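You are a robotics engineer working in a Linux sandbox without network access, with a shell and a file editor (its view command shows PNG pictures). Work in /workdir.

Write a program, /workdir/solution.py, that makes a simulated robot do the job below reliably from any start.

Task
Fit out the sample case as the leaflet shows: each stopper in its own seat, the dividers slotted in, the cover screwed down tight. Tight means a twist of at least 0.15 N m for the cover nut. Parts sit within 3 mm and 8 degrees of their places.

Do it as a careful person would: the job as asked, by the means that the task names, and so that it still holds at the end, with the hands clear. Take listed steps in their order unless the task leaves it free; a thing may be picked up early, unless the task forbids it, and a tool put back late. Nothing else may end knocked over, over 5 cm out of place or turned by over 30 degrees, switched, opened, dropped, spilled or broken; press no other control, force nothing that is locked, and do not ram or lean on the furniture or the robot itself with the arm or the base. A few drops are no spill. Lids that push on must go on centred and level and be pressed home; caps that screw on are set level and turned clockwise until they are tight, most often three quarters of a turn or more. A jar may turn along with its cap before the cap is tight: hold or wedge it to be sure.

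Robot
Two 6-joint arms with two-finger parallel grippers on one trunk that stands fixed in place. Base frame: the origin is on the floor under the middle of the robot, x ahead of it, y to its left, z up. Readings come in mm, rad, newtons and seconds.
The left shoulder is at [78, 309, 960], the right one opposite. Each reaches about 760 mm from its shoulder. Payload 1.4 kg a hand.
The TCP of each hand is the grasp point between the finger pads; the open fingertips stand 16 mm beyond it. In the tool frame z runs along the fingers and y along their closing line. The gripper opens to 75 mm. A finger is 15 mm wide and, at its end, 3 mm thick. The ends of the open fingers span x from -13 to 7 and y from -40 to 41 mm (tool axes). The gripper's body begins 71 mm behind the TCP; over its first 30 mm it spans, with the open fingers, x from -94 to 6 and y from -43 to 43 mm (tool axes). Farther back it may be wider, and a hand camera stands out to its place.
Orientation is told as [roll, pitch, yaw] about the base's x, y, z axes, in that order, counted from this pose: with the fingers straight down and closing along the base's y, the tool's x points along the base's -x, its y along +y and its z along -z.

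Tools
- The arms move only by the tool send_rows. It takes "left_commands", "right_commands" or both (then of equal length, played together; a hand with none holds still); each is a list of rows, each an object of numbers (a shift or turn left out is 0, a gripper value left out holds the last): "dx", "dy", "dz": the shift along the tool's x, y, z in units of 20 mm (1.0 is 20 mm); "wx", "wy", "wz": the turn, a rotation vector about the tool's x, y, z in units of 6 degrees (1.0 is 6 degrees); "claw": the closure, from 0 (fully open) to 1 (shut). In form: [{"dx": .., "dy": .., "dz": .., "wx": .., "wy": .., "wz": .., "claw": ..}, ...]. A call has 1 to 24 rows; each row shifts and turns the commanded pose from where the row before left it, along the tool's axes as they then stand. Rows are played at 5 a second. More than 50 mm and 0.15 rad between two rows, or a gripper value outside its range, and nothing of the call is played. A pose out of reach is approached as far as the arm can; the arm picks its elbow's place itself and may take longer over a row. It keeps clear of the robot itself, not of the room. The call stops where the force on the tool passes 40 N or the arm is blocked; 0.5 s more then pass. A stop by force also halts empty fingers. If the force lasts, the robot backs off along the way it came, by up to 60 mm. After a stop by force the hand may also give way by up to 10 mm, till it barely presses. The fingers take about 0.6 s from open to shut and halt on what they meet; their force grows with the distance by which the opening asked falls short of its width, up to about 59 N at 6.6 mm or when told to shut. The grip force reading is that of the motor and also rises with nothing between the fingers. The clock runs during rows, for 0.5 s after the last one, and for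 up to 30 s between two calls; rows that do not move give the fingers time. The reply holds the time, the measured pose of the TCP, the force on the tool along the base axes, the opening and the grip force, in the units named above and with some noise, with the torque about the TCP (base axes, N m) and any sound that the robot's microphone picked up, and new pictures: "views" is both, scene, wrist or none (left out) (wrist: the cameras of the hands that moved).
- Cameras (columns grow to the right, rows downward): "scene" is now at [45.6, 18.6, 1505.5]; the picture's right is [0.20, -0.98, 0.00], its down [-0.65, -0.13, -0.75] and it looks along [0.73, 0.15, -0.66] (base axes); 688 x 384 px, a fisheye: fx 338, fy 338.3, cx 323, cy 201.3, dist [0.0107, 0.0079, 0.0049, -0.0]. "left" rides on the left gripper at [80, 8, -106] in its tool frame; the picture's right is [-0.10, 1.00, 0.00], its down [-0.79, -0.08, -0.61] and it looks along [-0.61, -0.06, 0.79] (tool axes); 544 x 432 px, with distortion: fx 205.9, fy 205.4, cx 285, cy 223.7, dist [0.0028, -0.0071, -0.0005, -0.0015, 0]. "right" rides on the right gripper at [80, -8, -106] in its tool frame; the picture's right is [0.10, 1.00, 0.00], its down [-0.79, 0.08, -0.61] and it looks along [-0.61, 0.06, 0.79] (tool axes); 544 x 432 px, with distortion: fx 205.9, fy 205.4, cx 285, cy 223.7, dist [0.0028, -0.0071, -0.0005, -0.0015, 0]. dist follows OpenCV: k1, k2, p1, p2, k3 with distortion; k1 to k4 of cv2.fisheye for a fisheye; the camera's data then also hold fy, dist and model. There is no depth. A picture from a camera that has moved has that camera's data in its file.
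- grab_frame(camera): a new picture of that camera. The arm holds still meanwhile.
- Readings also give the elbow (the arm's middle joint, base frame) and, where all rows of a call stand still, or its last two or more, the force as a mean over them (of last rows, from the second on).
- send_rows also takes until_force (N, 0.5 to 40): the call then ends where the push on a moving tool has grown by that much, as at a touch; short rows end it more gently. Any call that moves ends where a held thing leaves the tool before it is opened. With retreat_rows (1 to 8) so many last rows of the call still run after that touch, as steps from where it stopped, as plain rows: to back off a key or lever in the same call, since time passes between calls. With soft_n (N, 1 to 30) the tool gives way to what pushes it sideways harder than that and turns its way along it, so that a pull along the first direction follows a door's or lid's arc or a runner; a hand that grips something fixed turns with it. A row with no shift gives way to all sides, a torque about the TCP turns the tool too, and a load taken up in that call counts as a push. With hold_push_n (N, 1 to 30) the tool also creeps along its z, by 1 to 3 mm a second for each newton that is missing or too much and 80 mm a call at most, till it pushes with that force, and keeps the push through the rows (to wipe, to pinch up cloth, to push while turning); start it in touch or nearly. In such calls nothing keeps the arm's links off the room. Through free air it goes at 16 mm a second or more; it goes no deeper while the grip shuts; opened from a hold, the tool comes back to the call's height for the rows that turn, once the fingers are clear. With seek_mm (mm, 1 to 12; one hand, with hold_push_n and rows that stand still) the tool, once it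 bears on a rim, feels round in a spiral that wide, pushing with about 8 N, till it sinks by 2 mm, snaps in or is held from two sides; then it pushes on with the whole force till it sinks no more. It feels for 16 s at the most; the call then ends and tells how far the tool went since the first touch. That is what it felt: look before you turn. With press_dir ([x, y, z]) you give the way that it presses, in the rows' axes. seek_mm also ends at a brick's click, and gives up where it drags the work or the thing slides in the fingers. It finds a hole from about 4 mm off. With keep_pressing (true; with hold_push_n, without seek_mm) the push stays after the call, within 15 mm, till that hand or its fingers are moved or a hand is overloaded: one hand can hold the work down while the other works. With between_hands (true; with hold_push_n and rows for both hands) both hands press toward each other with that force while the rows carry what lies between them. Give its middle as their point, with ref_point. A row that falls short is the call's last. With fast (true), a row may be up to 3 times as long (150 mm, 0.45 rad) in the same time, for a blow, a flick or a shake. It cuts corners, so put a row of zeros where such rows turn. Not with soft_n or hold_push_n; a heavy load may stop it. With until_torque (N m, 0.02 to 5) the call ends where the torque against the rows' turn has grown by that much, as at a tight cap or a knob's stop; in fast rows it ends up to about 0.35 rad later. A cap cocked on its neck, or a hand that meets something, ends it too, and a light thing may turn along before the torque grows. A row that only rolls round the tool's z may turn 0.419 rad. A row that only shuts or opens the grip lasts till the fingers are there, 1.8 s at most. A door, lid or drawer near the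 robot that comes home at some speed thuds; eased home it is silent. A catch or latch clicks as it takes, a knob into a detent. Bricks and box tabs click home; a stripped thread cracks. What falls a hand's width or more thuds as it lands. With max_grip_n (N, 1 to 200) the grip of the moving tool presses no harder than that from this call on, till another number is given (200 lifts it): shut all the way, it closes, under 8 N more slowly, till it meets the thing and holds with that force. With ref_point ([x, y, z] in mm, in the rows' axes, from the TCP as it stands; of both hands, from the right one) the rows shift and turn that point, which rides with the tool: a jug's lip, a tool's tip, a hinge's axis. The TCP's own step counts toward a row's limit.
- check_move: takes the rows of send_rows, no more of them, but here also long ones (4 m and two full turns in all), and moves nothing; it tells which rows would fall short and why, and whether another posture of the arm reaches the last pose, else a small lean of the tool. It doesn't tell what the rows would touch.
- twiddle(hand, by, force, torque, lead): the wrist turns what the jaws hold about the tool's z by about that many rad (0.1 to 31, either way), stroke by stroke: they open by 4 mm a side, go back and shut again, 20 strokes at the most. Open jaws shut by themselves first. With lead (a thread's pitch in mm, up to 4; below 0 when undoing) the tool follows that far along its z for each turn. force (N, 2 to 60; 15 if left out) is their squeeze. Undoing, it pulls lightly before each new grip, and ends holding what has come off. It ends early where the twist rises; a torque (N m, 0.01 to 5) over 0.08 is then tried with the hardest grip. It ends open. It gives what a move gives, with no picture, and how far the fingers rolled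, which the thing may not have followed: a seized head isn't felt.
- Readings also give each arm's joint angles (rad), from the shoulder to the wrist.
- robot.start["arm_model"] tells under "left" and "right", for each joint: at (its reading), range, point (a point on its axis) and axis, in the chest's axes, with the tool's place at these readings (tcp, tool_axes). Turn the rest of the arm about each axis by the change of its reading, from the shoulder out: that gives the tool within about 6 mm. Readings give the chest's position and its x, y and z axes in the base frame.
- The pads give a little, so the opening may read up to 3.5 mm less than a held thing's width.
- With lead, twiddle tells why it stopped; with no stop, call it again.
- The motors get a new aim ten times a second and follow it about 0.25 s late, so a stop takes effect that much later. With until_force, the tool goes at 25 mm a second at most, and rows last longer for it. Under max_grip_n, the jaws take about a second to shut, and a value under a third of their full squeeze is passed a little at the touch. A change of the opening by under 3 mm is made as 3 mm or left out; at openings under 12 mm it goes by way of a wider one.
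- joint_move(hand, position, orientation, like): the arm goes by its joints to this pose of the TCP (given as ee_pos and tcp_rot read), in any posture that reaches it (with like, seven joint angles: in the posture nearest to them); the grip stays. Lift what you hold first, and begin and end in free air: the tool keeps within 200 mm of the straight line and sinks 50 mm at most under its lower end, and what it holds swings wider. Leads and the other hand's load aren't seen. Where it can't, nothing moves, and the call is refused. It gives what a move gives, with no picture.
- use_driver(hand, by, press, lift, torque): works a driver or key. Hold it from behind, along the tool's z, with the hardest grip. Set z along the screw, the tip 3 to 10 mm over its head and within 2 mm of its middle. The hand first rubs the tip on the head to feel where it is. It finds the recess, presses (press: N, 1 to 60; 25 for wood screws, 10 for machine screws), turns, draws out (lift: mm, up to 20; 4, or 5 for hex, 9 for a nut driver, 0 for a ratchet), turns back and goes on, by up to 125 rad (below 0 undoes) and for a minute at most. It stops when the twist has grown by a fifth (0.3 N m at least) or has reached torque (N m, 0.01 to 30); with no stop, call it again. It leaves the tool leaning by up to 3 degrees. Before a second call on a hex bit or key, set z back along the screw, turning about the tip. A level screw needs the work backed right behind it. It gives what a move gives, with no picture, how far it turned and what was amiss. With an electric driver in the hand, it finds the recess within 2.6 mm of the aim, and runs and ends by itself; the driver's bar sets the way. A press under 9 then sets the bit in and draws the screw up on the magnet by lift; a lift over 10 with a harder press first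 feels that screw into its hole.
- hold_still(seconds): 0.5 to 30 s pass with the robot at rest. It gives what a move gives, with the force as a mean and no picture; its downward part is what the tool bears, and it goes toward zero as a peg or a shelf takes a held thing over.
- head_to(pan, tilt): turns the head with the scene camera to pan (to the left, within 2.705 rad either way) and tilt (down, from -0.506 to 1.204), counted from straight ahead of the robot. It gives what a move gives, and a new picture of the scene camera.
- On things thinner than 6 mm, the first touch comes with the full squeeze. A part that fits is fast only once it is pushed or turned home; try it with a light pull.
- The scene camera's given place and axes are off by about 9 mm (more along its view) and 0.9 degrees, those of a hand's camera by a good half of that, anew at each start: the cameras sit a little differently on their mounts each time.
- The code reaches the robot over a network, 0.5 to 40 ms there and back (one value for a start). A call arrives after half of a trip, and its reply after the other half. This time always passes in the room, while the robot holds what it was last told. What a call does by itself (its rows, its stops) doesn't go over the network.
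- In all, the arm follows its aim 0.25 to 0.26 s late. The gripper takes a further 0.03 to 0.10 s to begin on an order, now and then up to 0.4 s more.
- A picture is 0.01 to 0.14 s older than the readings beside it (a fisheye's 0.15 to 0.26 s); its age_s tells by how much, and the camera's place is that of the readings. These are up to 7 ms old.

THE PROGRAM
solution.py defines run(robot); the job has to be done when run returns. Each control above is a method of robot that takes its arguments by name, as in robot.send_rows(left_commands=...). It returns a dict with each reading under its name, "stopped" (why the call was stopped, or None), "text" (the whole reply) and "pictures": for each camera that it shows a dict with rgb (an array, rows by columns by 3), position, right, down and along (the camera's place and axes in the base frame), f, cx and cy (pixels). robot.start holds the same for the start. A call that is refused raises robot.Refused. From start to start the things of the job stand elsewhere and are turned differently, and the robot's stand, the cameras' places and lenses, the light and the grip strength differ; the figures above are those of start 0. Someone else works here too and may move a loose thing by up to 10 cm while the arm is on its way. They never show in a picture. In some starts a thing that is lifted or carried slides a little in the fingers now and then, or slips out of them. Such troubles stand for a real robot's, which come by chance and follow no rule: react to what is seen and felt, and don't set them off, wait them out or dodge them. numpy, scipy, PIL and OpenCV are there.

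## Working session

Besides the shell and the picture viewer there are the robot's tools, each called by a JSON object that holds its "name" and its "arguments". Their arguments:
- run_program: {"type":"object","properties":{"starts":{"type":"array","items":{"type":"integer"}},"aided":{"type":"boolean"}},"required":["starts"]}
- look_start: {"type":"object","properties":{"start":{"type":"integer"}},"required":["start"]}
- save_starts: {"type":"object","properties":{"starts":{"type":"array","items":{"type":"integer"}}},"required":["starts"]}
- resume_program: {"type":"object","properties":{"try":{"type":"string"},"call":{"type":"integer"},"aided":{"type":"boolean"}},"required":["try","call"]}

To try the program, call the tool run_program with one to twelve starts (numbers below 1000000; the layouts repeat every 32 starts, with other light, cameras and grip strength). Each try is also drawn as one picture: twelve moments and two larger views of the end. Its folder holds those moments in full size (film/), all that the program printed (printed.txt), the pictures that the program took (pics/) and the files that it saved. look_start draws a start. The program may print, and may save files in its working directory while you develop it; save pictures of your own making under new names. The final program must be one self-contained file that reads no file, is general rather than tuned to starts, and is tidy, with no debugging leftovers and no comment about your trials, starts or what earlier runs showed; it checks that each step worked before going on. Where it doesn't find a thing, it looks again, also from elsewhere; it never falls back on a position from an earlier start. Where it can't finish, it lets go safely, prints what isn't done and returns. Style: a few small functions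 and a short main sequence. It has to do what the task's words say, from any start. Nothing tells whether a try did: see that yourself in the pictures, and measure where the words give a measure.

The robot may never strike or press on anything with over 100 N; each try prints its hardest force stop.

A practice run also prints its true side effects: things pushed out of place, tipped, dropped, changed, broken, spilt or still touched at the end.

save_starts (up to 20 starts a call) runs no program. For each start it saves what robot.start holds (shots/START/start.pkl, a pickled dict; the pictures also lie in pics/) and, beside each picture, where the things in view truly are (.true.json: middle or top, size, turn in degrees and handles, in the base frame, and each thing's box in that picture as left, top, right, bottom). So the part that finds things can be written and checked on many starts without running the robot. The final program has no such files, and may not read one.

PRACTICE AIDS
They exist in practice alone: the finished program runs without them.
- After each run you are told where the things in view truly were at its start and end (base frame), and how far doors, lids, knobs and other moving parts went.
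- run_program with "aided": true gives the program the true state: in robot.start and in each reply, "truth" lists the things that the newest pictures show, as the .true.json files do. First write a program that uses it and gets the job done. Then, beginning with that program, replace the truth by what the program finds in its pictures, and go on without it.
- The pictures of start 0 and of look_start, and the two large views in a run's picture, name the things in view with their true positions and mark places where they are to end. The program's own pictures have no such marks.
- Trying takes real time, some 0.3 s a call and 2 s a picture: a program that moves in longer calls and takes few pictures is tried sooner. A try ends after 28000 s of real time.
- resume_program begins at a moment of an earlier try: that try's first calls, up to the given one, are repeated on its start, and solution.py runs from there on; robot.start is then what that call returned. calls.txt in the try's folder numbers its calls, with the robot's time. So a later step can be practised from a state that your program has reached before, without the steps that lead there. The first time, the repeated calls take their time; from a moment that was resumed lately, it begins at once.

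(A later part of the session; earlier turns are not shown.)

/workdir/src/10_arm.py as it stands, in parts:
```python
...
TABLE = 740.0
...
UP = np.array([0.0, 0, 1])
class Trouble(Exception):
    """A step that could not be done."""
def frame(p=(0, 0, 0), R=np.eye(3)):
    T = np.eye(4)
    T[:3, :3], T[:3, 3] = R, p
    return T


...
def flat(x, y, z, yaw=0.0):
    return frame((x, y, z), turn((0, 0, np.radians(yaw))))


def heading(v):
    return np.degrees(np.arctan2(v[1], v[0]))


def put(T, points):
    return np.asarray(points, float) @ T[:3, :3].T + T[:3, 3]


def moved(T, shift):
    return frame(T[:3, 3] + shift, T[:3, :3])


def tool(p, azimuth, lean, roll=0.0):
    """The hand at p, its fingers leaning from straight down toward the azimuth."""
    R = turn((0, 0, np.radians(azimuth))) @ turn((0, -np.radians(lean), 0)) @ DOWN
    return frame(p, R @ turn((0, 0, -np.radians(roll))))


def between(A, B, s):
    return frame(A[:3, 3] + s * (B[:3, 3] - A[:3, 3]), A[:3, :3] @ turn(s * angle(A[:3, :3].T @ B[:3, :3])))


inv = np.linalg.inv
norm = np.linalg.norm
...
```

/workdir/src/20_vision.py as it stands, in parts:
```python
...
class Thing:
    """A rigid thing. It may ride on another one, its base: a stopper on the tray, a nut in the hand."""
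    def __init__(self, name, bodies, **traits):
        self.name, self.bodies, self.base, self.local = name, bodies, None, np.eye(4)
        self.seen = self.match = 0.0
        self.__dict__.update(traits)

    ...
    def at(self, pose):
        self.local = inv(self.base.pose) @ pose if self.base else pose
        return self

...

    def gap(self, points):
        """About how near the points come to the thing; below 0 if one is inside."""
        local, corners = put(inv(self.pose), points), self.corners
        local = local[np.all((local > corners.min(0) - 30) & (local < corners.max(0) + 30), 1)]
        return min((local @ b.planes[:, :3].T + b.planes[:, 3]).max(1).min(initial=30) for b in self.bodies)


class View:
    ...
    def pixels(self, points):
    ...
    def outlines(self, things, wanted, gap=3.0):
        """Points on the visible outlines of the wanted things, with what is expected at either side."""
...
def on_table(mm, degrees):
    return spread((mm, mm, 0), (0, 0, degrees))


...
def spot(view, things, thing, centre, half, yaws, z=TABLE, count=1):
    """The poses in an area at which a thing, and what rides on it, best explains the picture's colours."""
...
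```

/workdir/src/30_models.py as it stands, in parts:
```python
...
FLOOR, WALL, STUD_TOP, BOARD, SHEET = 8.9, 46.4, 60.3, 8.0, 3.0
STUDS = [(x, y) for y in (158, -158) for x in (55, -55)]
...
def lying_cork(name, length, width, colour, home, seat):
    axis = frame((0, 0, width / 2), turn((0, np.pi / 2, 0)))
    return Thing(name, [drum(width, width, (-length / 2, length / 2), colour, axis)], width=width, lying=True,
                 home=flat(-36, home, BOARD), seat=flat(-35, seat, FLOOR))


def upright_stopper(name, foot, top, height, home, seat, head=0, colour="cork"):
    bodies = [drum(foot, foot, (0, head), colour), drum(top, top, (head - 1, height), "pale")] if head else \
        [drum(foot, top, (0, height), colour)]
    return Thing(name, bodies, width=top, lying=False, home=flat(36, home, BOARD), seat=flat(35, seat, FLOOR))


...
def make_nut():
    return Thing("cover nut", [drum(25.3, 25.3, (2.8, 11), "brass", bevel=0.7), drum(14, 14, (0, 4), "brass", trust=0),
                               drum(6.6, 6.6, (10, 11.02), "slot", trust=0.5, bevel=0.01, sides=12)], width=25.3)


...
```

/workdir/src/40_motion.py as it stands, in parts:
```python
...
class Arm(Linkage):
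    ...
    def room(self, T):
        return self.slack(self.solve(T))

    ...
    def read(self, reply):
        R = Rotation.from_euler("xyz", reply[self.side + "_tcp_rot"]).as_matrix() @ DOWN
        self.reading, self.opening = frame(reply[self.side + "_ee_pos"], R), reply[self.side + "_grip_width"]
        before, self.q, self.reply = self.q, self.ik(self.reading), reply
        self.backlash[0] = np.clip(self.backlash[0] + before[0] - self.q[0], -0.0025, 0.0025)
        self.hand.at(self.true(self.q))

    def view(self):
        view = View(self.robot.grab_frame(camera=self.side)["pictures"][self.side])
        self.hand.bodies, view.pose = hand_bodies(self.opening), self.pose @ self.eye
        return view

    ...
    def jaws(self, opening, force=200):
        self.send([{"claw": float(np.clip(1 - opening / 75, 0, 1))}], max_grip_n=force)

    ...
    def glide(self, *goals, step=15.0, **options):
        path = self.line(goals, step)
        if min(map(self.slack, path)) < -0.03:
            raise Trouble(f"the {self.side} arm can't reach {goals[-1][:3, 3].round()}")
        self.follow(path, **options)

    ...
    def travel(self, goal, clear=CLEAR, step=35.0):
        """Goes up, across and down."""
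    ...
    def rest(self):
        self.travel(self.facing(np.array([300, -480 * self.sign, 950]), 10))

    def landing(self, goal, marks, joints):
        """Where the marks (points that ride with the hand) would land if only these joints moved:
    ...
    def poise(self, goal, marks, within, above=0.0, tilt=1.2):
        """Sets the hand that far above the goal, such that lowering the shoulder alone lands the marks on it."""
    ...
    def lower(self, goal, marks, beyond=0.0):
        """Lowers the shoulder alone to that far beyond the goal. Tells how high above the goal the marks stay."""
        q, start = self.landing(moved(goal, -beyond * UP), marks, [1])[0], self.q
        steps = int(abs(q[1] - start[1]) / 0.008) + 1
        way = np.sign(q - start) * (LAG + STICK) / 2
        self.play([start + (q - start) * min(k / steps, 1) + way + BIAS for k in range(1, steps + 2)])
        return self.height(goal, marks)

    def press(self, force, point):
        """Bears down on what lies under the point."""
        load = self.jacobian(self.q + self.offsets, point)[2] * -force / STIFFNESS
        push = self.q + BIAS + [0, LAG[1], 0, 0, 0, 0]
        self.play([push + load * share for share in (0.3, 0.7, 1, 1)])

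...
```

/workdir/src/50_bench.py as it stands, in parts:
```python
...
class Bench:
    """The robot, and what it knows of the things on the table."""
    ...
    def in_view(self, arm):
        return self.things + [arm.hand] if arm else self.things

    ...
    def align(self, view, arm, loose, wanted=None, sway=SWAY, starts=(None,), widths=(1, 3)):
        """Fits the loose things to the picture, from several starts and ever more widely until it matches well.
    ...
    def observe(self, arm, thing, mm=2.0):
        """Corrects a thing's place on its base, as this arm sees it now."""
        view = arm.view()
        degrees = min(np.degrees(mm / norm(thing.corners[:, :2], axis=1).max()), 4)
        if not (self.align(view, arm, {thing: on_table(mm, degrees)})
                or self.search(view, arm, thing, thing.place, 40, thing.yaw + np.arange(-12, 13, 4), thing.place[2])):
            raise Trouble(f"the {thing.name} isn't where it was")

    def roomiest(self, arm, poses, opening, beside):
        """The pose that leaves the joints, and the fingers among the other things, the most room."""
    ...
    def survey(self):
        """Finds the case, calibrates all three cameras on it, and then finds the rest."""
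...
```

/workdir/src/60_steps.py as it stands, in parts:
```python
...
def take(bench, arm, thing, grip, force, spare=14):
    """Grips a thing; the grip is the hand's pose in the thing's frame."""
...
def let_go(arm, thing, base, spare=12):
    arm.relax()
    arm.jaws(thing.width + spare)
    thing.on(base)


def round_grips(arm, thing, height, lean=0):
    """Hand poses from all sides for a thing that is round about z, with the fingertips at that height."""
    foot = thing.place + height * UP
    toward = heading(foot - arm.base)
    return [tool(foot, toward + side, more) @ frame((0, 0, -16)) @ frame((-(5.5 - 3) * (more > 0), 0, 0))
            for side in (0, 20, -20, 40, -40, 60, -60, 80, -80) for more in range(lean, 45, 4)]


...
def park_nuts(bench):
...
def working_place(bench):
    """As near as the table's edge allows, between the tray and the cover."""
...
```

```bash
cd /workdir && cat src/50_bench.py src/60_steps.py; echo ------; cat dev/hooks.py dev/x5.py dev/lg.sh dev/build.sh
```

```text
# ---------------------------------------------------------------- knowing where things are

GOOD, FINE = 0.42, 0.62                             # how well an outline has to match, and how well it should
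SWAY = spread((0, 0, 1.5), (0.3, 0.3, 0))           # how far a calibrated hand may be off in height and tilt


class Bench:
    """The robot, and what it knows of the things on the table."""

    def __init__(self, robot):
        self.robot, self.left, self.right = robot, Arm(robot, "left"), Arm(robot, "right")
        self.arms = self.left, self.right
        self.table, self.case, self.tray, self.cover = make_table(), make_case(), make_tray(), make_cover()
        self.long_rack = make_rack("long rack", (18, 70), 60, (0,))
        self.short_rack = make_rack("short rack", (72, 55), 45, RACK_PLACES)
        self.stoppers = [t.on(self.tray, t.home) for t in make_stoppers()]
        self.long_divider = make_long_divider().on(self.long_rack, flat(0, 0, BOARD))
        self.short_dividers = [make_short_divider().on(self.short_rack, flat(x, 0, BOARD)) for x in RACK_PLACES]
        self.nuts = [make_nut() for _ in STUDS]
        self.things, self.sights, self.scene_pose = [self.table], [], None

    def group(self, thing):
        return [t for t in self.things if t.rides(thing)]

    def in_view(self, arm):
        return self.things + [arm.hand] if arm else self.things

    def scene(self):
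        for arm in self.arms:
            arm.rest()
        return View(self.robot.grab_frame(camera="scene")["pictures"]["scene"], self.scene_pose)

    def align(self, view, arm, loose, wanted=None, sway=SWAY, starts=(None,), widths=(1, 3)):
        """Fits the loose things to the picture, from several starts and ever more widely until it matches well.
        Keeps the best fit, if it is good enough."""
        things = self.in_view(arm)
        wanted = wanted or [t for t in self.things if any(map(t.rides, loose))]
        state = lambda: (view.pose, [(t.local, t.seen, t.match) for t in things])

        def restore(camera, rest):
            view.pose = camera
            for thing, (thing.local, thing.seen, thing.match) in zip(things, rest):
                pass

        before = state()
        best, kept = GOOD, None
        for start, width in product(starts, widths):
            restore(*before)
            if start is not None:
                next(iter(loose)).at(start)
            match = fit(view, things, {t: s * width for t, s in loose.items()}, wanted, arm and arm.hand, sway)
            show(view, things, wanted, match)  # DEV
            if match > best:
                best, kept = match, state()
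            if match > FINE:
                break
        restore(*kept or before)
        if arm:
            arm.drift = arm.pose @ inv(arm.true(arm.q)) @ arm.drift
        return bool(kept)

    def search(self, view, arm, thing, centre, half, yaws, z=TABLE, sway=SWAY):
        """Looks for a thing in an area of a picture."""
        poses = [pose for _, pose in spot(view, self.in_view(arm), thing, centre, half, yaws, z, count=3)]
        return self.align(view, arm, {thing: on_table(4, 2)}, sway=sway, starts=poses)

    def find(self, view, thing, centre, half, yaws, riders=()):
        self.things += [thing, *riders]
        if not self.search(view, None, thing, centre, half, yaws, sway=np.zeros(6)):
            raise Trouble(f"the {thing.name} isn't to be seen")

    def observe(self, arm, thing, mm=2.0):
        """Corrects a thing's place on its base, as this arm sees it now."""
        view = arm.view()
        degrees = min(np.degrees(mm / norm(thing.corners[:, :2], axis=1).max()), 4)
        if not (self.align(view, arm, {thing: on_table(mm, degrees)})
                or self.search(view, arm, thing, thing.place, 40, thing.yaw + np.arange(-12, 13, 4), thing.place[2])):
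            raise Trouble(f"the {thing.name} isn't where it was")

    def roomiest(self, arm, poses, opening, beside):
        """The pose that leaves the joints, and the fingers among the other things, the most room."""
        points = hand_points(opening)
        others = [t for t in self.things if t is not beside]

        def worth(T):
            room = min(arm.room(T), arm.room(moved(T, 30 * UP)))
            return -99 + room if room < 0.03 else min(20 * room, 7) + min(min(t.gap(put(T, points)) for t in others), 5)

        return max(poses, key=worth)

    def calibrate(self):
        """Looks at the case from many sides to learn where the hands and their cameras truly are."""
        for arm in self.arms:
            arm.jaws(40)
            eyes = []
            for x, y, z, lean, roll in POSTS:
                arm.travel(arm.over(self.case.place + [x, -y * arm.sign, z], lean, roll))
                view, case = arm.view(), self.case.pose
                sway = spread((0, 0, 8), (2, 2, 0)) / (1 + len(eyes)) ** 0.5
                if self.search(view, arm, self.case, self.case.place, 50, self.case.yaw + np.arange(-9, 10, 3), sway=sway):
                    sight, held = inv(self.case.pose) @ view.pose, arm.pose
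                    fit(view, self.in_view(arm), {arm.hand: spread(6 / (1 + len(eyes)), 0.4)})
                    if arm.hand.match > GOOD:
                        eye = inv(arm.pose) @ view.pose
                        eyes.append(np.r_[eye[:3, 3], angle(eye)])
                        arm.eye = twist(np.median(eyes, 0))
                    self.sights.append((arm, arm.q + arm.backlash, sight))
                    self.case.at(case)
                    self.adjust()
            if len(eyes) < 3:
                raise Trouble(f"the {arm.side} hand's camera doesn't see the case and the fingers")
            log(arm.side, "eyes", len(eyes), np.std(eyes, 0) * [1, 1, 1, 57, 57, 57])  # DEV
            arm.rest()

    def adjust(self):
        """Sets the joint offsets and the case's place so that they explain all sights of the case."""
        start = self.case.pose

        def misses(x):
            self.case.at(start @ flat(20 * x[0], 20 * x[1], 0, 3 * x[2]))
            for arm, own in zip(self.arms, x[3:].reshape(2, 12)):
                arm.offsets, arm.tip, arm.drift = own[:6] * 0.025, twist(own[6:] * spread(1.5, 0.4)), np.eye(4)
            errors = [inv(arm.true(q - arm.backlash)) @ self.case.pose @ sight @ inv(arm.eye) for arm, q, sight in self.sights]
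            errors = np.array([np.r_[E[:3, 3], 250 * angle(E)] for E in errors]).ravel()
            return np.r_[errors / (1 + (errors / 4) ** 2) ** 0.25, x]

        misses(least_squares(misses, np.zeros(27), ftol=1e-4).x)
        if len(self.sights) % 8 == 0: log("  adjust", np.array([np.r_[E[:3, 3], 250 * angle(E)] for E in [inv(arm.true(q - arm.backlash)) @ self.case.pose @ sight @ inv(arm.eye) for arm, q, sight in self.sights]]).std(0), self.case.place, self.case.yaw)  # DEV

    def survey(self):
        """Finds the case, calibrates all three cameras on it, and then finds the rest."""
        self.robot.head_to(pan=0, tilt=0.9)
        view = self.scene()
        self.find(view, self.case, (585, 0), 130, range(-30, 31, 3))
        seen = self.case.pose
        self.calibrate()
        self.scene_pose = self.case.pose @ inv(seen) @ view.pose
        view = self.scene()
        self.align(view, None, {}, [self.case], spread(8, (0.7, 0.7, 1)))
        self.scene_pose = view.pose
        self.find(view, self.tray, (505, -345), 140, range(-40, 41, 4), self.stoppers)
        self.find(view, self.short_rack, (715, -310), 140, range(-60, 61, 6), self.short_dividers)
        self.find(view, self.long_rack, (725, -20), (120, 180), range(-30, 31, 3), [self.long_divider])
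        self.find(view, self.cover, (625, 315), 150, range(50, 131, 5))
        for nut in self.nuts:
            self.find(view, nut, (470, 0), (110, 240), [0])


POSTS = [(-60, 130, 170, 20, 0), (-20, 90, 125, 28, 0), (-30, 120, 120, 14, 95), (-40, 50, 115, 22, -95),
         (-140, 60, 120, 0, 0), (-120, 130, 115, 0, -60), (-10, 0, 115, 38, 30), (-110, -50, 120, 20, -30)]


# ---------------------------------------------------------------- taking and setting down

TIPS = np.array([[0, -12, 12.0], [0, 12, 12]])


def take(bench, arm, thing, grip, force, spare=14):
    """Grips a thing; the grip is the hand's pose in the thing's frame."""
    arm.jaws(thing.width + spare)
    arm.travel(moved(thing.pose @ grip, 35 * UP))
    bench.observe(arm, thing, 3)
    arm.glide(moved(thing.pose @ grip, 8 * UP))
    for _ in range(3):
        bench.observe(arm, thing)
        if arm.landing(thing.pose @ grip, TIPS, [1])[1] < 1.5 and abs(arm.height(thing.pose @ grip, TIPS)) < 1.6:
            break
        arm.poise(thing.pose @ grip, TIPS, 1.0, tilt=2)
    arm.jaws(0, force)
    arm.relax()
    log("gripped", thing.name, arm.opening, (inv(thing.pose @ grip) @ arm.pose)[:3, 3])  # DEV
    if not -4.5 < arm.opening - thing.width < 2:
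        raise Trouble(f"the fingers didn't get the {thing.name}")
    thing.at(moved(thing.pose, -(inv(arm.pose) @ thing.pose)[1, 3] * arm.pose[:3, 1]))
    bench.observe(arm, thing, 1)
    thing.on(arm.hand)


def let_go(arm, thing, base, spare=12):
    arm.relax()
    arm.jaws(thing.width + spare)
    thing.on(base)


def round_grips(arm, thing, height, lean=0):
    """Hand poses from all sides for a thing that is round about z, with the fingertips at that height."""
    foot = thing.place + height * UP
    toward = heading(foot - arm.base)
    return [tool(foot, toward + side, more) @ frame((0, 0, -16)) @ frame((-(5.5 - 3) * (more > 0), 0, 0))
            for side in (0, 20, -20, 40, -40, 60, -60, 80, -80) for more in range(lean, 45, 4)]


def bare_table(bench, view, area):
    return (likeness(view, bench.things, area)[..., 0] > 0.45) & (view.colours(bench.things, area) == 0)


def parking_place(bench, arm, view):
    """A bare place at the arm's side of the table, where it reaches straight down."""
    area = grid((450, -420 * arm.sign), (120, 200), 4, TABLE)
    room = 4 * cv2.distanceTransform(np.pad(np.uint8(bare_table(bench, view, area)), 1), cv2.DIST_L2, 5)[1:-1, 1:-1]
    worth = np.minimum(room, 42) - 0.3 * np.maximum(norm(area - arm.base, axis=2) - 480, 0) + 0.02 * np.abs(area[..., 1])
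    return area.reshape(-1, 3)[worth.argmax()]


def park_nut(bench, arm, nut, place):
    grip = inv(nut.pose) @ bench.roomiest(arm, round_grips(arm, nut, 2.5), 42, nut)
    take(bench, arm, nut, grip, 15)
    spare = Thing("", nut.bodies).at(frame(place))
    goal = bench.roomiest(arm, [flat(*place, yaw) @ inv(nut.local) for yaw in range(0, 360, 10)], 42, nut)
    arm.travel(moved(goal, 12 * UP))
    arm.lower(goal, TIPS, 3)
    let_go(arm, nut, None)
    nut.at(flat(*nut.place[:2], TABLE))


def park_nuts(bench):
    view = bench.scene()
    bench.nuts.sort(key=lambda nut: -nut.place[1])
    for arm, nuts in zip(bench.arms, (bench.nuts[:2], bench.nuts[2:])):
        for nut in nuts:
            park_nut(bench, arm, nut, parking_place(bench, arm, view))
        arm.rest()


def working_place(bench):
    """As near as the table's edge allows, between the tray and the cover."""
    area = grid((400, 0), (120, 160), 4, TABLE)
    edge = area[(bare_table(bench, bench.scene(), area).mean(1) > 0.5).argmax(), 0, 0]
    right, left = (put(t.pose, t.corners)[:, 1] for t in (bench.tray, bench.cover))
    log("edge", edge, right.max(), left.min())  # DEV
    return flat(max(edge + 72, 425), np.clip((right.max() + left.min()) / 2, -10, 10), TABLE)


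def draw_case(bench, goal):
    """Hooks two fingers behind the front wall and draws the case near."""
    arm, case = bench.right, bench.case
    hook = tool((-50, 0, 24), 0, 30) @ frame((0, 0, -16))
    arm.jaws(75)
    arm.travel(moved(case.pose @ hook, [15, 0, 50]))
    bench.observe(arm, case, 3)
    arm.glide(moved(case.pose @ hook, [15, 0, 0]))
    for _ in range(3):
        touch = moved(hook, [0, 0, 0])
        arm.glide(goal @ touch, step=8)
        bench.observe(arm, case, 3) if False else None
        break
------


# ---- dev only
import pickle, time, os
np.set_printoptions(suppress=True, precision=2, linewidth=200)
_LOG = open("log.txt", "w"); _N = [0]; SAVE = [True]
def log(*a):
    print(*[("%.2f" % x if isinstance(x, (float, np.floating)) else x) for x in a], file=_LOG, flush=True)
def show(view, things, wanted, match):
    _N[0] += 1
    log("  [%03d] fit" % _N[0], ",".join(t.name[:10] for t in wanted[:2]), "%.2f" % match, "n=%d" % sum(t.seen for t in wanted))
    if SAVE[0]:
        k = 2
        im = cv2.resize((255 * (view.rgb[:, :, ::-1] / 255) ** 0.8).astype(np.uint8), None, fx=k, fy=k, interpolation=cv2.INTER_CUBIC)
        try:
            for u in view.pixels(view.outlines(things, wanted, 4.0)[0]):
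                cv2.circle(im, tuple(np.int32((u + .5) * k * 16 - 8)), 14, (255, 255, 0), -1, cv2.LINE_AA, 4)
        except Exception as e: pass
        cv2.imwrite("f%03d.jpg" % _N[0], im if view.data["model"] == "fisheye" else im[::-1, ::-1], [1, 88])
def truth(robot, name, camera="scene"):
    t = robot.grab_frame(camera=camera).get("truth") or []
    return [(x["centre"], x["yaw"]) for x in t if x["name"] == name]
def run(robot):
    t=time.time(); b=Bench(robot); SAVE[0]=False; b.survey(); SAVE[0]=True
    park_nuts(b); log('T',b.right.reply['t'])
    shove_case(b,working_place(b),-49.5); log('T',b.right.reply['t'])
    b.cover.at(b.cover.pose@flat(0,0,0,180*(b.cover.yaw<0)))
    put_cover(b); log('T',b.left.reply['t'])
    a=b.left; screw_nut(b,a,b.nuts[0],STUDS[0])
    pickle.dump([(t.name,t.pose) for t in b.things],open('things.pkl','wb'))
    for k in range(2):
        r=robot.twiddle(hand='left',by=6,lead=0.8,torque=0.2); a.read(r); log(r['text'][:60],[l for l in r['text'].split('\n') if not l.startswith(('left_','right_','chest','head'))],a.pose[:3,3],a.q)
        show(a.view(),b.things+[a.hand],[b.case],0)
#!/bin/bash
# compact log view: dev/lg.sh runs/X [first] [count]
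grep -v -e nudge -e '^ *m 0' $1/log.txt | tr -s ' ' | cut -c1-${W:-220} | paste -sd'|' | sed 's/| poise/ ;/g; s/| \[\([0-9]*\)\] fit/ [\1]/g; s/ n=[0-9]*//g' | tr '|' '\n' | tail -n +${2:-1} | head -${3:-80}
#!/bin/bash
# usage: dev/build.sh [dev files appended after the source]
cd /workdir; cat src/*.py "$@" > solution.py; python -c "import ast;ast.parse(open('solution.py').read())" && wc -l solution.py
```

```bash
cd /workdir && dev/lg.sh runs/017_start0 1 200 | tail -n 22 | cut -c1-400; cat dev/mont.py; ls runs/017_start0 | head -30
```

```text
 [001] fit case 0.58 [002] case 0.56 [003] case 0.25 [004] case 0.55 [005] case 0.26 [006] case 0.52 [007] case 0.82 [008] case 0.38 [009] case 0.83 [010] case 0.75 [011] case 0.52 [012] case 0.71 [013] case 0.77 [014] case 0.78 [015] case 0.65 [016] case 0.81
 adjust [0.73 0.88 0.56 0.97 0.47 0.65] [580.9 24.62 740. ] 0.50
left eyes 8 [0.11 0.09 0.16 0.07 0.03 0.02] [017] case 0.70 [018] case 0.73 [019] case 0.58 [020] case 0.57 [021] case 0.22 [022] case 0.58 [023] case 0.31 [024] case 0.33 [025] case 0.51 [026] case 0.79 [027] case 0.82 [028] case 0.75 [029] case 0.35 [030] case 0.64 [031] case 0.82
 adjust [0.8 1.01 0.55 0.92 0.48 0.68] [579.72 21.07 740. ] 0.44
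right eyes 8 [0.12 0.1 0.13 0.05 0.07 0.04] [032] case 0.77 [033] tray,long wine 0.89 [034] short rack,short divi 0.67 [035] long rack,long divid 0.70 [036] cover 0.93 [037] cover nut 0.75 [038] cover nut 0.77 [039] cover nut 0.76 [040] cover nut 0.76 [041] cover nut 0.85 [042] cover nut 0.70 ; 4.86 1.44 h 8.0 ; 1.47 0.48 h 0.3 ; 1.63 0.89 h 0.8 ; 0.97 1.00 h 0.7 [043] cover nut 0.83 ; 1.87 1.16 h
gripped cover nut 24.60 [ 0.45 0.38 -0.1 ] [045] cover nut 0.76 [046] cover nut 0.80 [047] cover nut 0.86 ; 5.66 1.48 h 9.6 ; 2.03 1.04 h 4.3 ; 3.16 1.73 h 0.4 ; 2.06 1.54 h 0.1 ; 1.63 1.57 h 0.2 ; 0.16 1.58 h 0.3 [048] cover nut 0.80 ; 2.08 1.61 h -0.4 ; 0.61 0.79 h -0.6 [049] cover nut 0.82
gripped cover nut 24.60 [-0.32 -0.69 0.51] [050] cover nut 0.83 [051] cover nut 0.75 [052] cover nut 0.79 ; 4.59 1.16 h 8.9 ; 2.56 0.63 h -0.3 ; 1.51 0.56 h 0.1 ; 0.22 0.33 h -0.1 [053] cover nut 0.79
gripped cover nut 24.20 [-0.17 -0.93 -2.86] [054] cover nut 0.80 [055] cover nut 0.01 [056] cover nut 0.01 [057] cover nut 0.87 [058] cover nut 0.01 [059] cover nut 0.01 [060] cover nut 0.53 [061] cover nut 0.59 [062] cover nut 0.03 [063] cover nut 0.03 [064] cover nut 0.03 [065] cover nut 0.03 ; 21.33 12.36 h 9.2 ; 5.10 0.52 h -0.4 ; 1.47 1.20 h 0.2 ; 0.98 1.22 h 0.2 [066] cover nut 0.03 [067] co
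gripped cover nut 24.60 [ 1.02 0.95 -0.24] [069] cover nut 0.82
T 231.20
import sys,cv2,numpy as np
# usage: mont.py out cols scale files...
out,cols,sc=sys.argv[1],int(sys.argv[2]),float(sys.argv[3])
ims=[]
for f in sys.argv[4:]:
    im=cv2.imread(f)
    if 'scene' not in f and im.shape[0]==432: im=im[::-1,::-1].copy()
    im=cv2.resize(im,None,fx=sc,fy=sc,interpolation=cv2.INTER_CUBIC if sc>1 else cv2.INTER_AREA)
    cv2.putText(im,f.split('/')[-1][:-4],(3,14),0,0.5,(0,255,255),1)
    ims.append(im)
H=max(i.shape[0] for i in ims);W=max(i.shape[1] for i in ims)
ims=[cv2.copyMakeBorder(i,0,H-i.shape[0],0,W-i.shape[1],0) for i in ims]
while len(ims)%cols: ims.append(ims[0]*0)
cv2.imwrite(out,np.vstack([np.hstack(ims[i:i+cols]) for i in range(0,len(ims),cols)]))
calls.txt
f041.jpg
f042.jpg
f043.jpg
f044.jpg
f045.jpg
f046.jpg
f047.jpg
f048.jpg
f049.jpg
f050.jpg
f051.jpg
f052.jpg
f053.jpg
f054.jpg
f055.jpg
f056.jpg
f057.jpg
f058.jpg
f059.jpg
f060.jpg
f061.jpg
f062.jpg
f063.jpg
f064.jpg
f065.jpg
f066.jpg
f067.jpg
f068.jpg
f069.jpg
```

```bash
cd /workdir && python - <<'E'
import cv2,numpy as np
fs=[f'runs/017_start0/f{n:03d}.jpg' for n in (55,58,60,63)]
ims=[cv2.resize(cv2.imread(f),None,fx=.7,fy=.7,interpolation=cv2.INTER_AREA) for f in fs]
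cv2.imwrite('tmp/a.png',np.vstack([np.hstack(ims[:2]),np.hstack(ims[2:])]))
E
```

```text
(no output)
```

View /workdir/tmp/a.png

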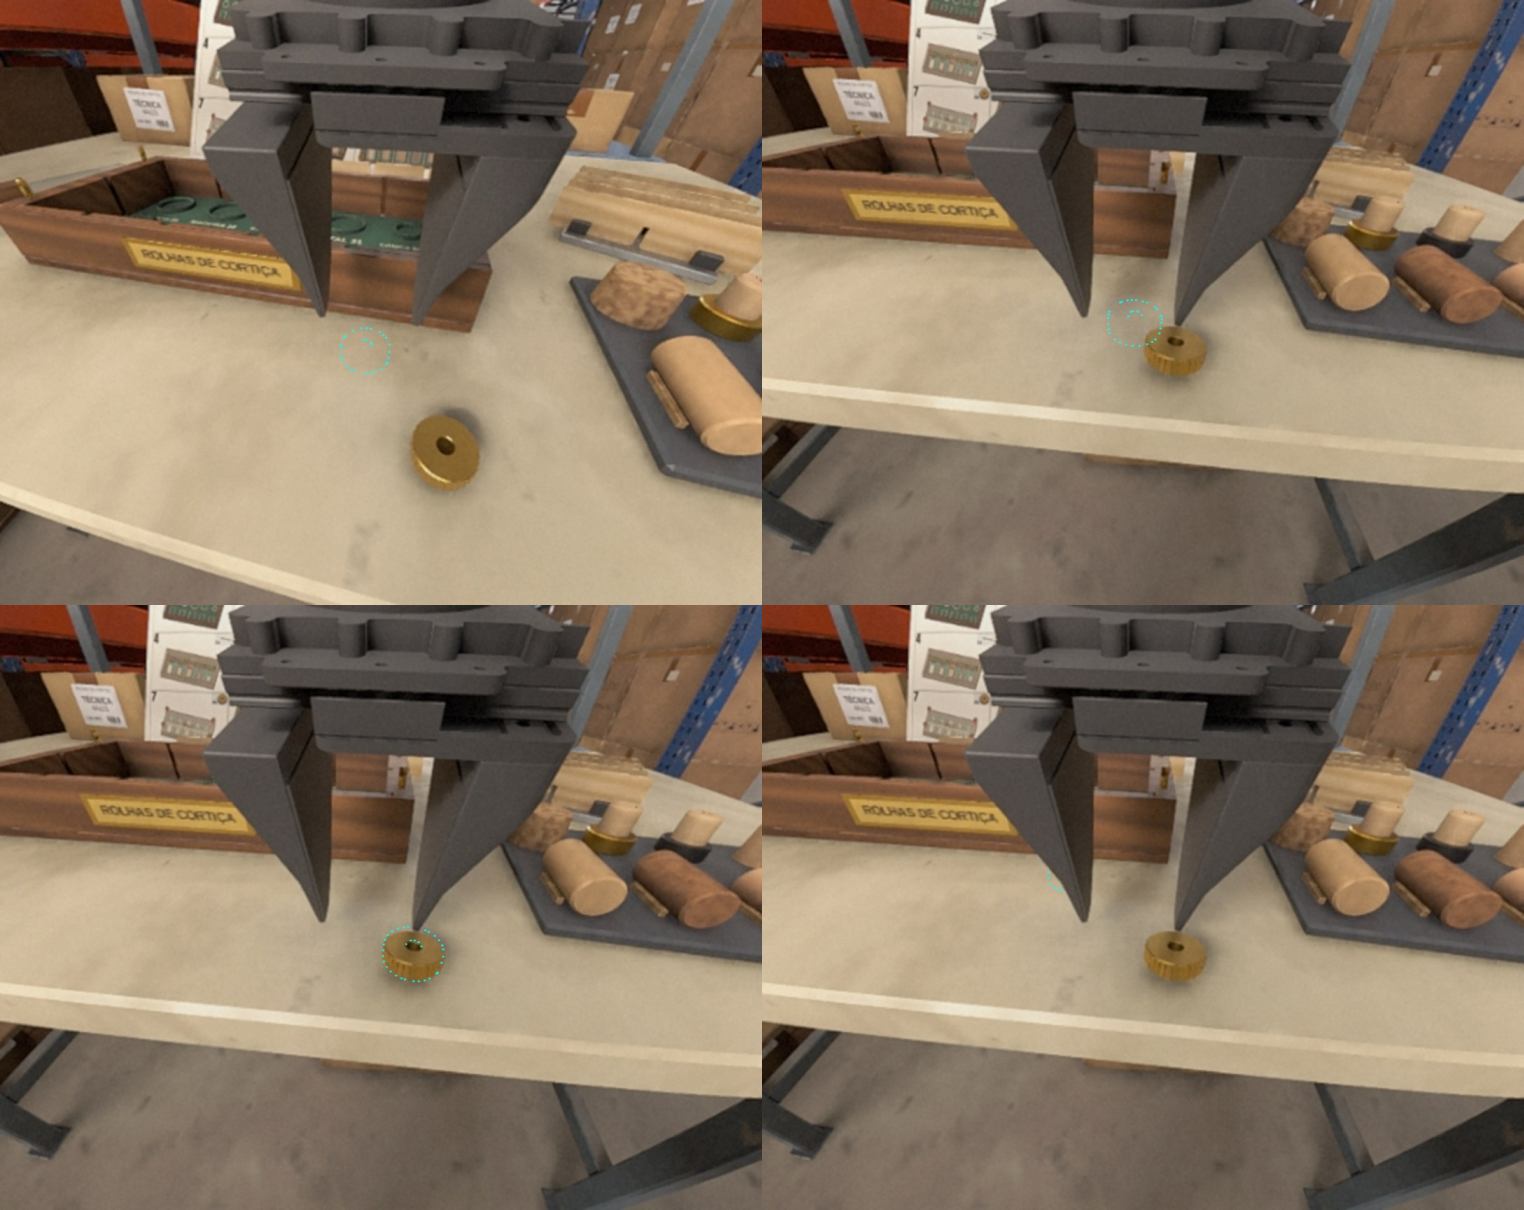

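```bash
cd /workdir && python - <<'E'
import cv2,numpy as np
fs=[f'runs/017_start0/f{n:03d}.jpg' for n in (57,61,66,67)]
ims=[cv2.resize(cv2.imread(f)[300:760,240:840],None,fx=.8,fy=.8,interpolation=cv2.INTER_AREA) for f in fs]
cv2.imwrite('tmp/a.png',np.hstack(ims))
E
tail -n 45 runs/017_start0/calls.txt | cut -c1-110; grep -n "\[05[4-9]\]\|\[06" runs/017_start0/log.txt
```

```text
122 173.7 s send_rows
123 173.7 s grab_frame
124 174.9 s send_rows
125 174.9 s grab_frame
126 176.1 s send_rows
127 177.2 s send_rows
128 178.3 s send_rows
129 178.4 s grab_frame
130 180.3 s send_rows
131 181.1 s send_rows
132 181.1 s grab_frame
133 181.9 s joint_move
134 187.2 s send_rows
135 192.5 s send_rows
136 193.7 s send_rows
137 195.0 s send_rows
138 195.7 s send_rows
139 196.6 s send_rows
140 198.0 s send_rows
141 198.8 s joint_move
142 204.1 s send_rows
143 205.4 s send_rows
144 205.4 s grab_frame
145 207.3 s send_rows
146 207.3 s grab_frame
147 209.0 s send_rows
148 210.1 s send_rows
149 211.2 s send_rows
150 211.2 s grab_frame
151 212.4 s send_rows
152 213.6 s send_rows
153 213.6 s grab_frame
154 214.8 s send_rows
155 215.9 s send_rows
156 217.0 s send_rows
157 218.7 s send_rows
158 219.4 s send_rows
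159 219.5 s grab_frame
160 220.3 s joint_move
161 224.4 s send_rows
162 225.9 s send_rows
163 226.7 s send_rows
164 227.6 s send_rows
165 228.3 s joint_move
166 231.2 s send_rows
162:  [054] fit cover nut 0.80 n=30
164:  [055] fit cover nut 0.01 n=37
166:  [056] fit cover nut 0.01 n=37
168:  [057] fit cover nut 0.87 n=45
170:  [058] fit cover nut 0.01 n=41
172:  [059] fit cover nut 0.01 n=41
174:  [060] fit cover nut 0.53 n=42
176:  [061] fit cover nut 0.59 n=42
178:  [062] fit cover nut 0.03 n=7
180:  [063] fit cover nut 0.03 n=7
182:  [064] fit cover nut 0.03 n=9
184:  [065] fit cover nut 0.03 n=9
193:  [066] fit cover nut 0.03 n=42
195:  [067] fit cover nut 0.89 n=48
202:  [068] fit cover nut 0.89 n=42
212:  [069] fit cover nut 0.82 n=35
```

View /workdir/tmp/a.png

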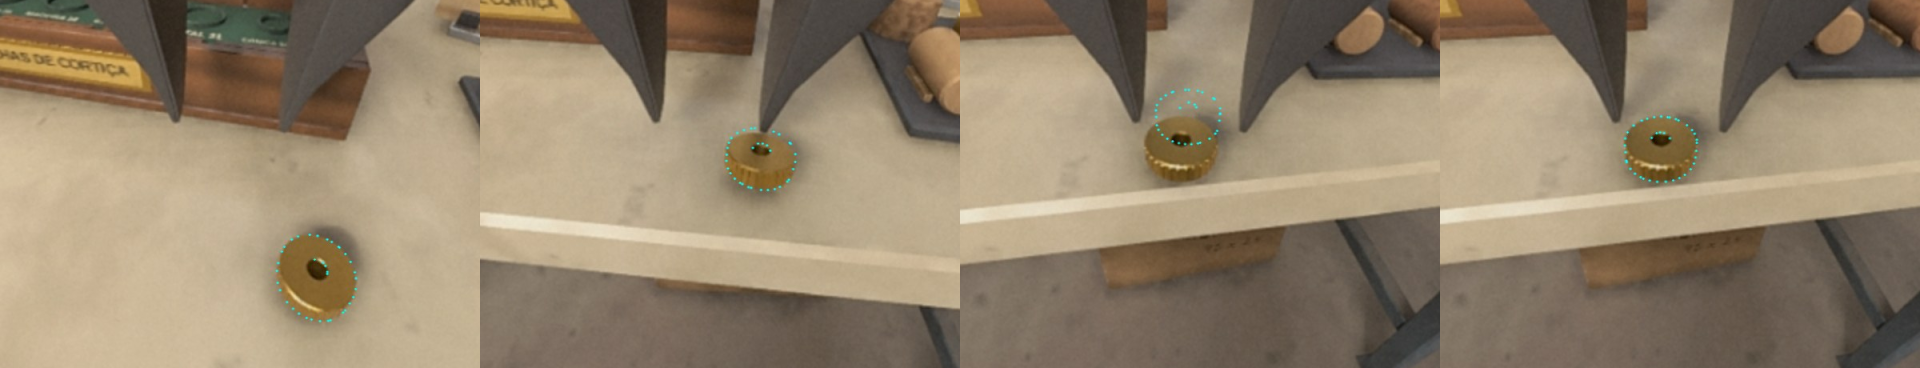

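```bash
cd /workdir && ls runs/017_start0/pics | tail -n 12; cat dev/dv.py; python - <<'E'
import json,glob,numpy as np,cv2
fs=sorted(glob.glob('runs/017_start0/pics/*right.png'))[-5:]
for f in fs:
    j=json.load(open(f[:-3]+'json')); im=cv2.imread(f)
    hsv=cv2.cvtColor(im,cv2.COLOR_BGR2HSV)
    m=((hsv[...,1]>150)&(hsv[...,0]>14)&(hsv[...,0]<26)&(hsv[...,2]>70)).astype(np.uint8)
    m[230:]=0; m[:,:200]=0; m[:,330:]=0
    n,l,s,c=cv2.connectedComponentsWithStats(m); k=1+s[1:,4].argmax(); u,v=c[k]
    r=np.array(j['along'])+np.array(j['right'])*(u-j['cx'])/j['f']+np.array(j['down'])*(v-j['cy'])/j['f']
    p=np.array(j['position']); print(f[-16:],(p+r*(747-p[2])/r[2]).round(1),p,s[k,4])
E
```

```text
154_right.json
154_right.png
169_right.json
169_right.png
171_right.json
171_right.png
175_right.json
175_right.png
178_right.json
178_right.png
185_right.json
185_right.png
import glob,pickle,sys,time
import numpy as np
np.set_printoptions(suppress=True,precision=2,linewidth=200)
for f in sorted(glob.glob('/workdir/src/*.py')): exec(compile(open(f).read(),f,'exec'))
def draw(view,things,wanted,k=2,box=None,gamma=0.8,flip=True):
    im=cv2.resize((255*(view.rgb[:,:,::-1]/255)**gamma).astype(np.uint8),None,fx=k,fy=k,interpolation=cv2.INTER_CUBIC)
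    P=view.outlines(things,wanted,3.0)[0]
    for u in view.pixels(P): cv2.circle(im,tuple(np.int32((u+.5)*k*16-8)),int(14),(255,255,0),-1,cv2.LINE_AA,4)
    if box: im=im[int(box[1]*k):int(box[3]*k),int(box[0]*k):int(box[2]*k)]
    return im[::-1,::-1].copy() if flip else im
def sheet(ims,cols,out='/workdir/tmp/a.png'):
    H=max(i.shape[0] for i in ims);W=max(i.shape[1] for i in ims)
    ims=[cv2.copyMakeBorder(i,0,H-i.shape[0],0,W-i.shape[1],0) for i in ims]
    while len(ims)%cols: ims.append(ims[0]*0)
    cv2.imwrite(out,np.vstack([np.hstack(ims[i:i+cols]) for i in range(0,len(ims),cols)]))
def log(*a): pass
def show(*a): pass
cs/169_right.png [ 424.2 -137.1  747. ] [ 368.2 -113.2  872.5] 1768
cs/171_right.png [ 410.5 -155.7  747. ] [ 322.4 -137.8  848.4] 1104
cs/175_right.png [ 394.1 -149.4  747. ] [ 311.  -138.1  840.8] 1227
cs/178_right.png [ 391.4 -150.9  747. ] [ 291.2 -127.8  838.5] 719
cs/185_right.png [ 390.5 -148.6  747. ] [ 290.8 -127.1  838. ] 690
```

```bash
cd /workdir
cat > dev/hooks.py <<'E'


# ---- dev only
import pickle, time, os
np.set_printoptions(suppress=True, precision=2, linewidth=200)
_LOG = open("log.txt", "w"); _N = [0]; SAVE = [True]
def log(*a):
    print(*[("%.2f" % x if isinstance(x, (float, np.floating)) else x) for x in a], file=_LOG, flush=True)
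def show(view, things, wanted, match):
    _N[0] += 1
    log("  [%03d] fit" % _N[0], ",".join(t.name[:10] for t in wanted[:1]), "%.2f" % match, "n=%d" % sum(t.seen for t in wanted))
    if SAVE[0]:
        k = 2
        im = cv2.resize((255 * (view.rgb[:, :, ::-1] / 255) ** 0.8).astype(np.uint8), None, fx=k, fy=k, interpolation=cv2.INTER_CUBIC)
        try:
            for u in view.pixels(view.outlines(things, wanted, 4.0)[0]):
                cv2.circle(im, tuple(np.int32((u + .5) * k * 16 - 8)), 14, (255, 255, 0), -1, cv2.LINE_AA, 4)
        except Exception as e: pass
        cv2.imwrite("f%03d.jpg" % _N[0], im if view.data["model"] == "fisheye" else im[::-1, ::-1], [1, 88])
def snap(b, arm, wanted): show(arm.view(), b.things + [arm.hand], wanted, 0)
def truth(robot, name, camera="scene"):
    t = robot.grab_frame(camera=camera).get("truth") or []
    return [(np.round(x["centre"], 1), x["yaw"]) for x in t if name in x["name"]]
def extra(r): return [l for l in r['text'].split('\n') if not l.startswith(('left_', 'right_', 'chest', 'head', 't:'))]
class Counted:
    def __init__(self, robot, n=0): self.r, self.n, self.start = robot, n, robot.start
    def __getattr__(self, k):
        def f(**a):
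            self.n += 1
            return getattr(self.r, k)(**a)
        return f
def save(b, name):
    for a in b.arms: a.reply = {k: v for k, v in a.reply.items() if k != 'pictures'}
    class P(pickle.Pickler):
        def persistent_id(s, o):
            if o is b.robot: return 'robot'
            if isinstance(o, type) and globals().get(o.__name__) is o and o.__name__ in ('Body', 'Thing', 'Arm', 'Bench', 'View'): return o.__name__
    b.calls = b.robot.n
    with open(name + '.ck', 'wb') as f: P(f).dump(b)
    log('SAVED', name, 'call', b.calls, 't', max(a.reply['t'] for a in b.arms))
def load(robot, path):
    robot = Counted(robot)
    class U(pickle.Unpickler):
        def persistent_load(s, k): return robot if k == 'robot' else globals()[k]
    b = U(open('/workdir/runs/' + path + '.ck', 'rb')).load(); robot.n = b.calls
    return b
E
python - <<'E'
import re
p='/workdir/src/20_vision.py'; s=open(p).read()
s=s.replace("        self.seen = self.match = 0.0\n        self.__dict__","        self.seen, self.match, self.round = 0.0, 0.0, False\n        self.__dict__")
s=s.replace('''    def gap(self, points):''','''    def doubt(self, mm):
        """The spread of a shift by that much over its base, and of a turn that moves its outline as far."""
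        return on_table(mm, 0 if self.round else min(np.degrees(mm / norm(self.corners[:, :2], axis=1).max()), 4))

    def gap(self, points):''')
open(p,'w').write(s)
p='/workdir/src/30_models.py'; s=open(p).read()
s=s.replace("width=width, lying=True,","width=width,").replace("width=top, lying=False,","width=top, round=True,")
s=s.replace('''"slot", trust=0.5, bevel=0.01, sides=12)], width=25.3)''','''"slot", trust=0.5, bevel=0.01, sides=12)],
                 width=25.3, round=True)''')
open(p,'w').write(s)
p='/workdir/src/10_arm.py'; s=open(p).read()
s=s.replace('''def between(A, B, s):''','''def tips_at(p, azimuth, lean):
    """The hand with the lower edge of its fingertips level with p, and their middle over it."""
    return tool(p + 5.5 * np.sin(np.radians(lean)) * UP, azimuth, lean) @ frame((0, 0, -16))


def between(A, B, s):''')
open(p,'w').write(s)
p='/workdir/src/50_bench.py'; s=open(p).read()
s=s.replace('''            for thing, (thing.local, thing.seen, thing.match) in zip(things, rest):
                pass
''','''            for thing, own in zip(things, rest):
                thing.local, thing.seen, thing.match = own
''')
s=s.replace('''        poses = [pose for _, pose in spot(view, self.in_view(arm), thing, centre, half, yaws, z, count=3)]
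        return self.align(view, arm, {thing: on_table(4, 2)}, sway=sway, starts=poses)''','''        yaws = [thing.yaw] if thing.round else yaws
        poses = [pose for _, pose in spot(view, self.in_view(arm), thing, centre, half, yaws, z, count=3)]
        return self.align(view, arm, {thing: thing.doubt(4)}, sway=sway, starts=poses)''')
s=s.replace('''        degrees = min(np.degrees(mm / norm(thing.corners[:, :2], axis=1).max()), 4)
        if not (self.align(view, arm, {thing: on_table(mm, degrees)})''','''        if not (self.align(view, arm, {thing: thing.doubt(mm)})''')
open(p,'w').write(s)

p='/workdir/src/60_steps.py'; s=open(p).read()
s=s[:s.index('def round_grips')]+'''def round_grips(arm, thing, height, leans):
    """Hand poses from all sides for a thing that is round about z, with the fingertips at that height."""
    toward = heading(thing.place - arm.base)
    return [tips_at(thing.place + height * UP, toward + side, lean)
            for side in (0, 20, -20, 40, -40, 60, -60, 80, -80) for lean in leans]


'''+s[s.index('def bare_table'):s.index('def draw_case')]
s=s.replace("round_grips(arm, nut, 2.5)","round_grips(arm, nut, 2.5, range(0, 45, 4))").replace('    spare = Thing("", nut.bodies).at(frame(place))\n','')
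s+='''def shove_case(bench, goal, touch):
    """Slides the case with both fingertips on its front wall; touch is their x in the case's frame."""
    arm, case = bench.right, bench.case
    hook, off = tips_at((touch, 0, 20), 0, 30), 14 * np.sign(touch + 73)
    arm.jaws(75)
    arm.travel(case.pose @ moved(hook, (off, 0, 50)))
    bench.observe(arm, case, 3)
    arm.glide(case.pose @ moved(hook, (off, 0, 0)))
    aim = goal
    for _ in range(3):
        arm.glide(aim @ hook, step=8)
        case.at(flat(*put(arm.pose @ inv(hook), (0, 0, 0))[:2], TABLE, heading((arm.pose @ inv(hook))[:3, 0])))
        bench.observe(arm, case, 5)
        log("case", case.place, case.yaw, arm.reply["right_contact_force"])  # DEV
        if abs(case.place[0] - goal[0, 3]) < 6:
            break
        aim = moved(aim, (goal[0, 3] - case.place[0], 0, 0))
    arm.glide(case.pose @ moved(hook, (off, 0, 0)), case.pose @ moved(hook, (off, 0, 60)))


def enter(bench, arm, thing, seat, marks, depth, within):
    """Lowers a held thing into its seat in the case. The marks on it have to hit their places within that much."""
    case, points = bench.case, put(thing.local, marks)
    goal = lambda height: moved(case.pose @ seat @ inv(thing.local), height * UP)
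    arm.glide(goal(depth + 9))
    for _ in range(4):
        for _ in range(4):
            bench.observe(arm, case)
            if arm.landing(goal(depth), points, [1])[1] < within and arm.height(goal(depth), points) < 7:
                break
            arm.poise(goal(depth), points, 0.7 * within, 4)
        snap(bench, arm, [thing, case])  # DEV
        height = arm.lower(goal(depth), points, 6)
        log("entered", height)  # DEV
        snap(bench, arm, [thing, case])  # DEV
        if height < -2:
            return arm.glide(goal(-2), step=5)
        arm.glide(goal(depth + 9))
    raise Trouble(f"the {thing.name} doesn't go into its place")


def put_cover(bench):
    arm, cover = bench.left, bench.cover
    grips = [tips_at((0, 0, 7), -90, lean) for lean in range(10, 46, 3)]
    grip = max(grips, key=lambda G: min(arm.room(moved(T @ G, 40 * UP)) for T in (cover.pose, bench.case.pose @ cover.seat)))
    take(bench, arm, cover, grip, 45, 24)
    cover.bodies = cover.bodies[:1]
    arm.travel(moved(bench.case.pose @ cover.seat @ inv(cover.local), 45 * UP))
    bench.observe(arm, bench.case, 3)
    enter(bench, arm, cover, cover.seat, [(x, y, 0) for x, y in STUDS], STUD_TOP - WALL, 1.2)
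    arm.press(3, cover.place)
    log("cover", (inv(bench.case.pose) @ cover.pose)[:3, 3], cover.yaw - bench.case.yaw)  # DEV
    let_go(arm, cover, bench.case)


def screw_nut(bench, arm, nut, stud):
    case = bench.case
    grip = inv(nut.pose) @ bench.roomiest(arm, round_grips(arm, nut, 3, [0])[:1], 42, nut)
    take(bench, arm, nut, grip, 15)
    top = lambda: frame(put(case.pose, (*stud, STUD_TOP)))
    yaw = heading(top()[:3, 3] - arm.base) - heading(arm.pose[:3, 0] * -1) + nut.yaw
    goal = lambda height: top() @ flat(0, 0, height, yaw) @ inv(nut.local)
    marks = [nut.local[:3, 3]]
    arm.travel(goal(25))
    bench.observe(arm, case, 3)
    arm.glide(goal(9))
    for _ in range(4):
        bench.observe(arm, case)
        if arm.landing(goal(0), marks, [1])[1] < 0.7 and arm.height(goal(0), marks) < 7:
            break
        arm.poise(goal(0), marks, 0.5, 4)
    log("nut down", arm.lower(goal(0), marks, 6))  # DEV
    arm.press(2, nut.place)
    log("nut pressed", (inv(top()) @ nut.pose)[:3, 3])  # DEV
    snap(bench, arm, [nut, case])  # DEV
'''
open(p,'w').write(s)
E
cat > dev/x5.py <<'E'
def run(robot):
    b=Bench(Counted(robot)); SAVE[0]=False; b.survey(); save(b,'survey')
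    park_nuts(b); save(b,'parked'); SAVE[0]=True
    shove_case(b,working_place(b),-49.5); b.right.rest(); save(b,'drawn')
    log(truth(b.robot,'case'), b.case.place, b.case.yaw)
    put_cover(b); b.left.rest(); save(b,'covered')
E
dev/build.sh dev/hooks.py dev/x5.py
```

```text
1086 solution.py
```

{"name": "run_program", "arguments": {"starts": [0], "aided": true}}

```text
start 0: the program crashed; ended at 256 s after 190 calls; force stops 0; side effects: show cover is still touched; picture: runs/018_start0/film.png
truly, at the start (base frame, mm): sample case middle [582.0, 12.0, 770.0], turned -90.0 degrees; long wine cork middle [457.0, -399.0, 760.0], turned -95.0 degrees; natural wine cork middle [470.0, -246.0, 760.0], turned -95.0 degrees; fat sparkling cork middle [452.0, -450.0, 763.0], turned -95.0 degrees; dark granule cork middle [465.0, -297.0, 759.0], turned -95.0 degrees; short wine cork middle [461.0, -348.0, 759.0], turned -95.0 degrees; plastic-top stopper middle [533.0, -354.0, 764.0], turned -95.0 degrees; wood-top stopper middle [524.0, -456.0, 765.0], turned -95.0 degrees; jar bung middle [542.0, -253.0, 760.0], turned -95.0 degrees; metal-top stopper middle [537.0, -303.0, 764.0], turned -95.0 degrees; tapered flask cork middle [528.0, -405.0, 764.0], turned -95.0 degrees; long divider middle [705.0, -27.0, 766.0], turned -88.0 degrees; short divider middle [642.0, -307.0, 766.0], turned -118.0 degrees; short divider middle [673.0, -324.0, 766.0], turned -118.0 degrees; short divider middle [705.0, -341.0, 766.0], turned -118.0 degrees; short divider middle [737.0, -358.0, 766.0], turned -118.0 degrees
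truly, at the end (base frame, mm): sample case middle [443.0, -2.0, 770.0], turned -92.0 degrees; long wine cork middle [457.0, -399.0, 760.0], turned -95.0 degrees; natural wine cork middle [470.0, -246.0, 760.0], turned -95.0 degrees; fat sparkling cork middle [452.0, -450.0, 763.0], turned -95.0 degrees; dark granule cork middle [465.0, -297.0, 759.0], turned -95.0 degrees; short wine cork middle [461.0, -348.0, 759.0], turned -95.0 degrees; plastic-top stopper middle [533.0, -354.0, 764.0], turned -95.0 degrees; wood-top stopper middle [524.0, -456.0, 765.0], turned -95.0 degrees; jar bung middle [542.0, -253.0, 760.0], turned -95.0 degrees; metal-top stopper middle [537.0, -303.0, 764.0], turned -95.0 degrees; tapered flask cork middle [528.0, -405.0, 764.0], turned -95.0 degrees; long divider middle [705.0, -27.0, 766.0], turned -88.0 degrees; short divider middle [642.0, -307.0, 766.0], turned -118.0 degrees; short divider middle [673.0, -324.0, 766.0], turned -118.0 degrees; short divider middle [705.0, -341.0, 766.0], turned -118.0 degrees; short divider middle [737.0, -358.0, 766.0], turned -118.0 degrees
Traceback (most recent call last):
  File "solution.py", line 1086, in run
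    put_cover(b); b.left.rest(); save(b,'covered')
    ~~~~~~~~~^^^
  File "solution.py", line 1008, in put_cover
    bench.observe(arm, bench.case, 3)
    ~~~~~~~~~~~~~^^^^^^^^^^^^^^^^^^^^
  File "solution.py", line 806, in observe
    raise Trouble(f"the {thing.name} isn't where it was")
<run_path>.Trouble: the case isn't where it was
```

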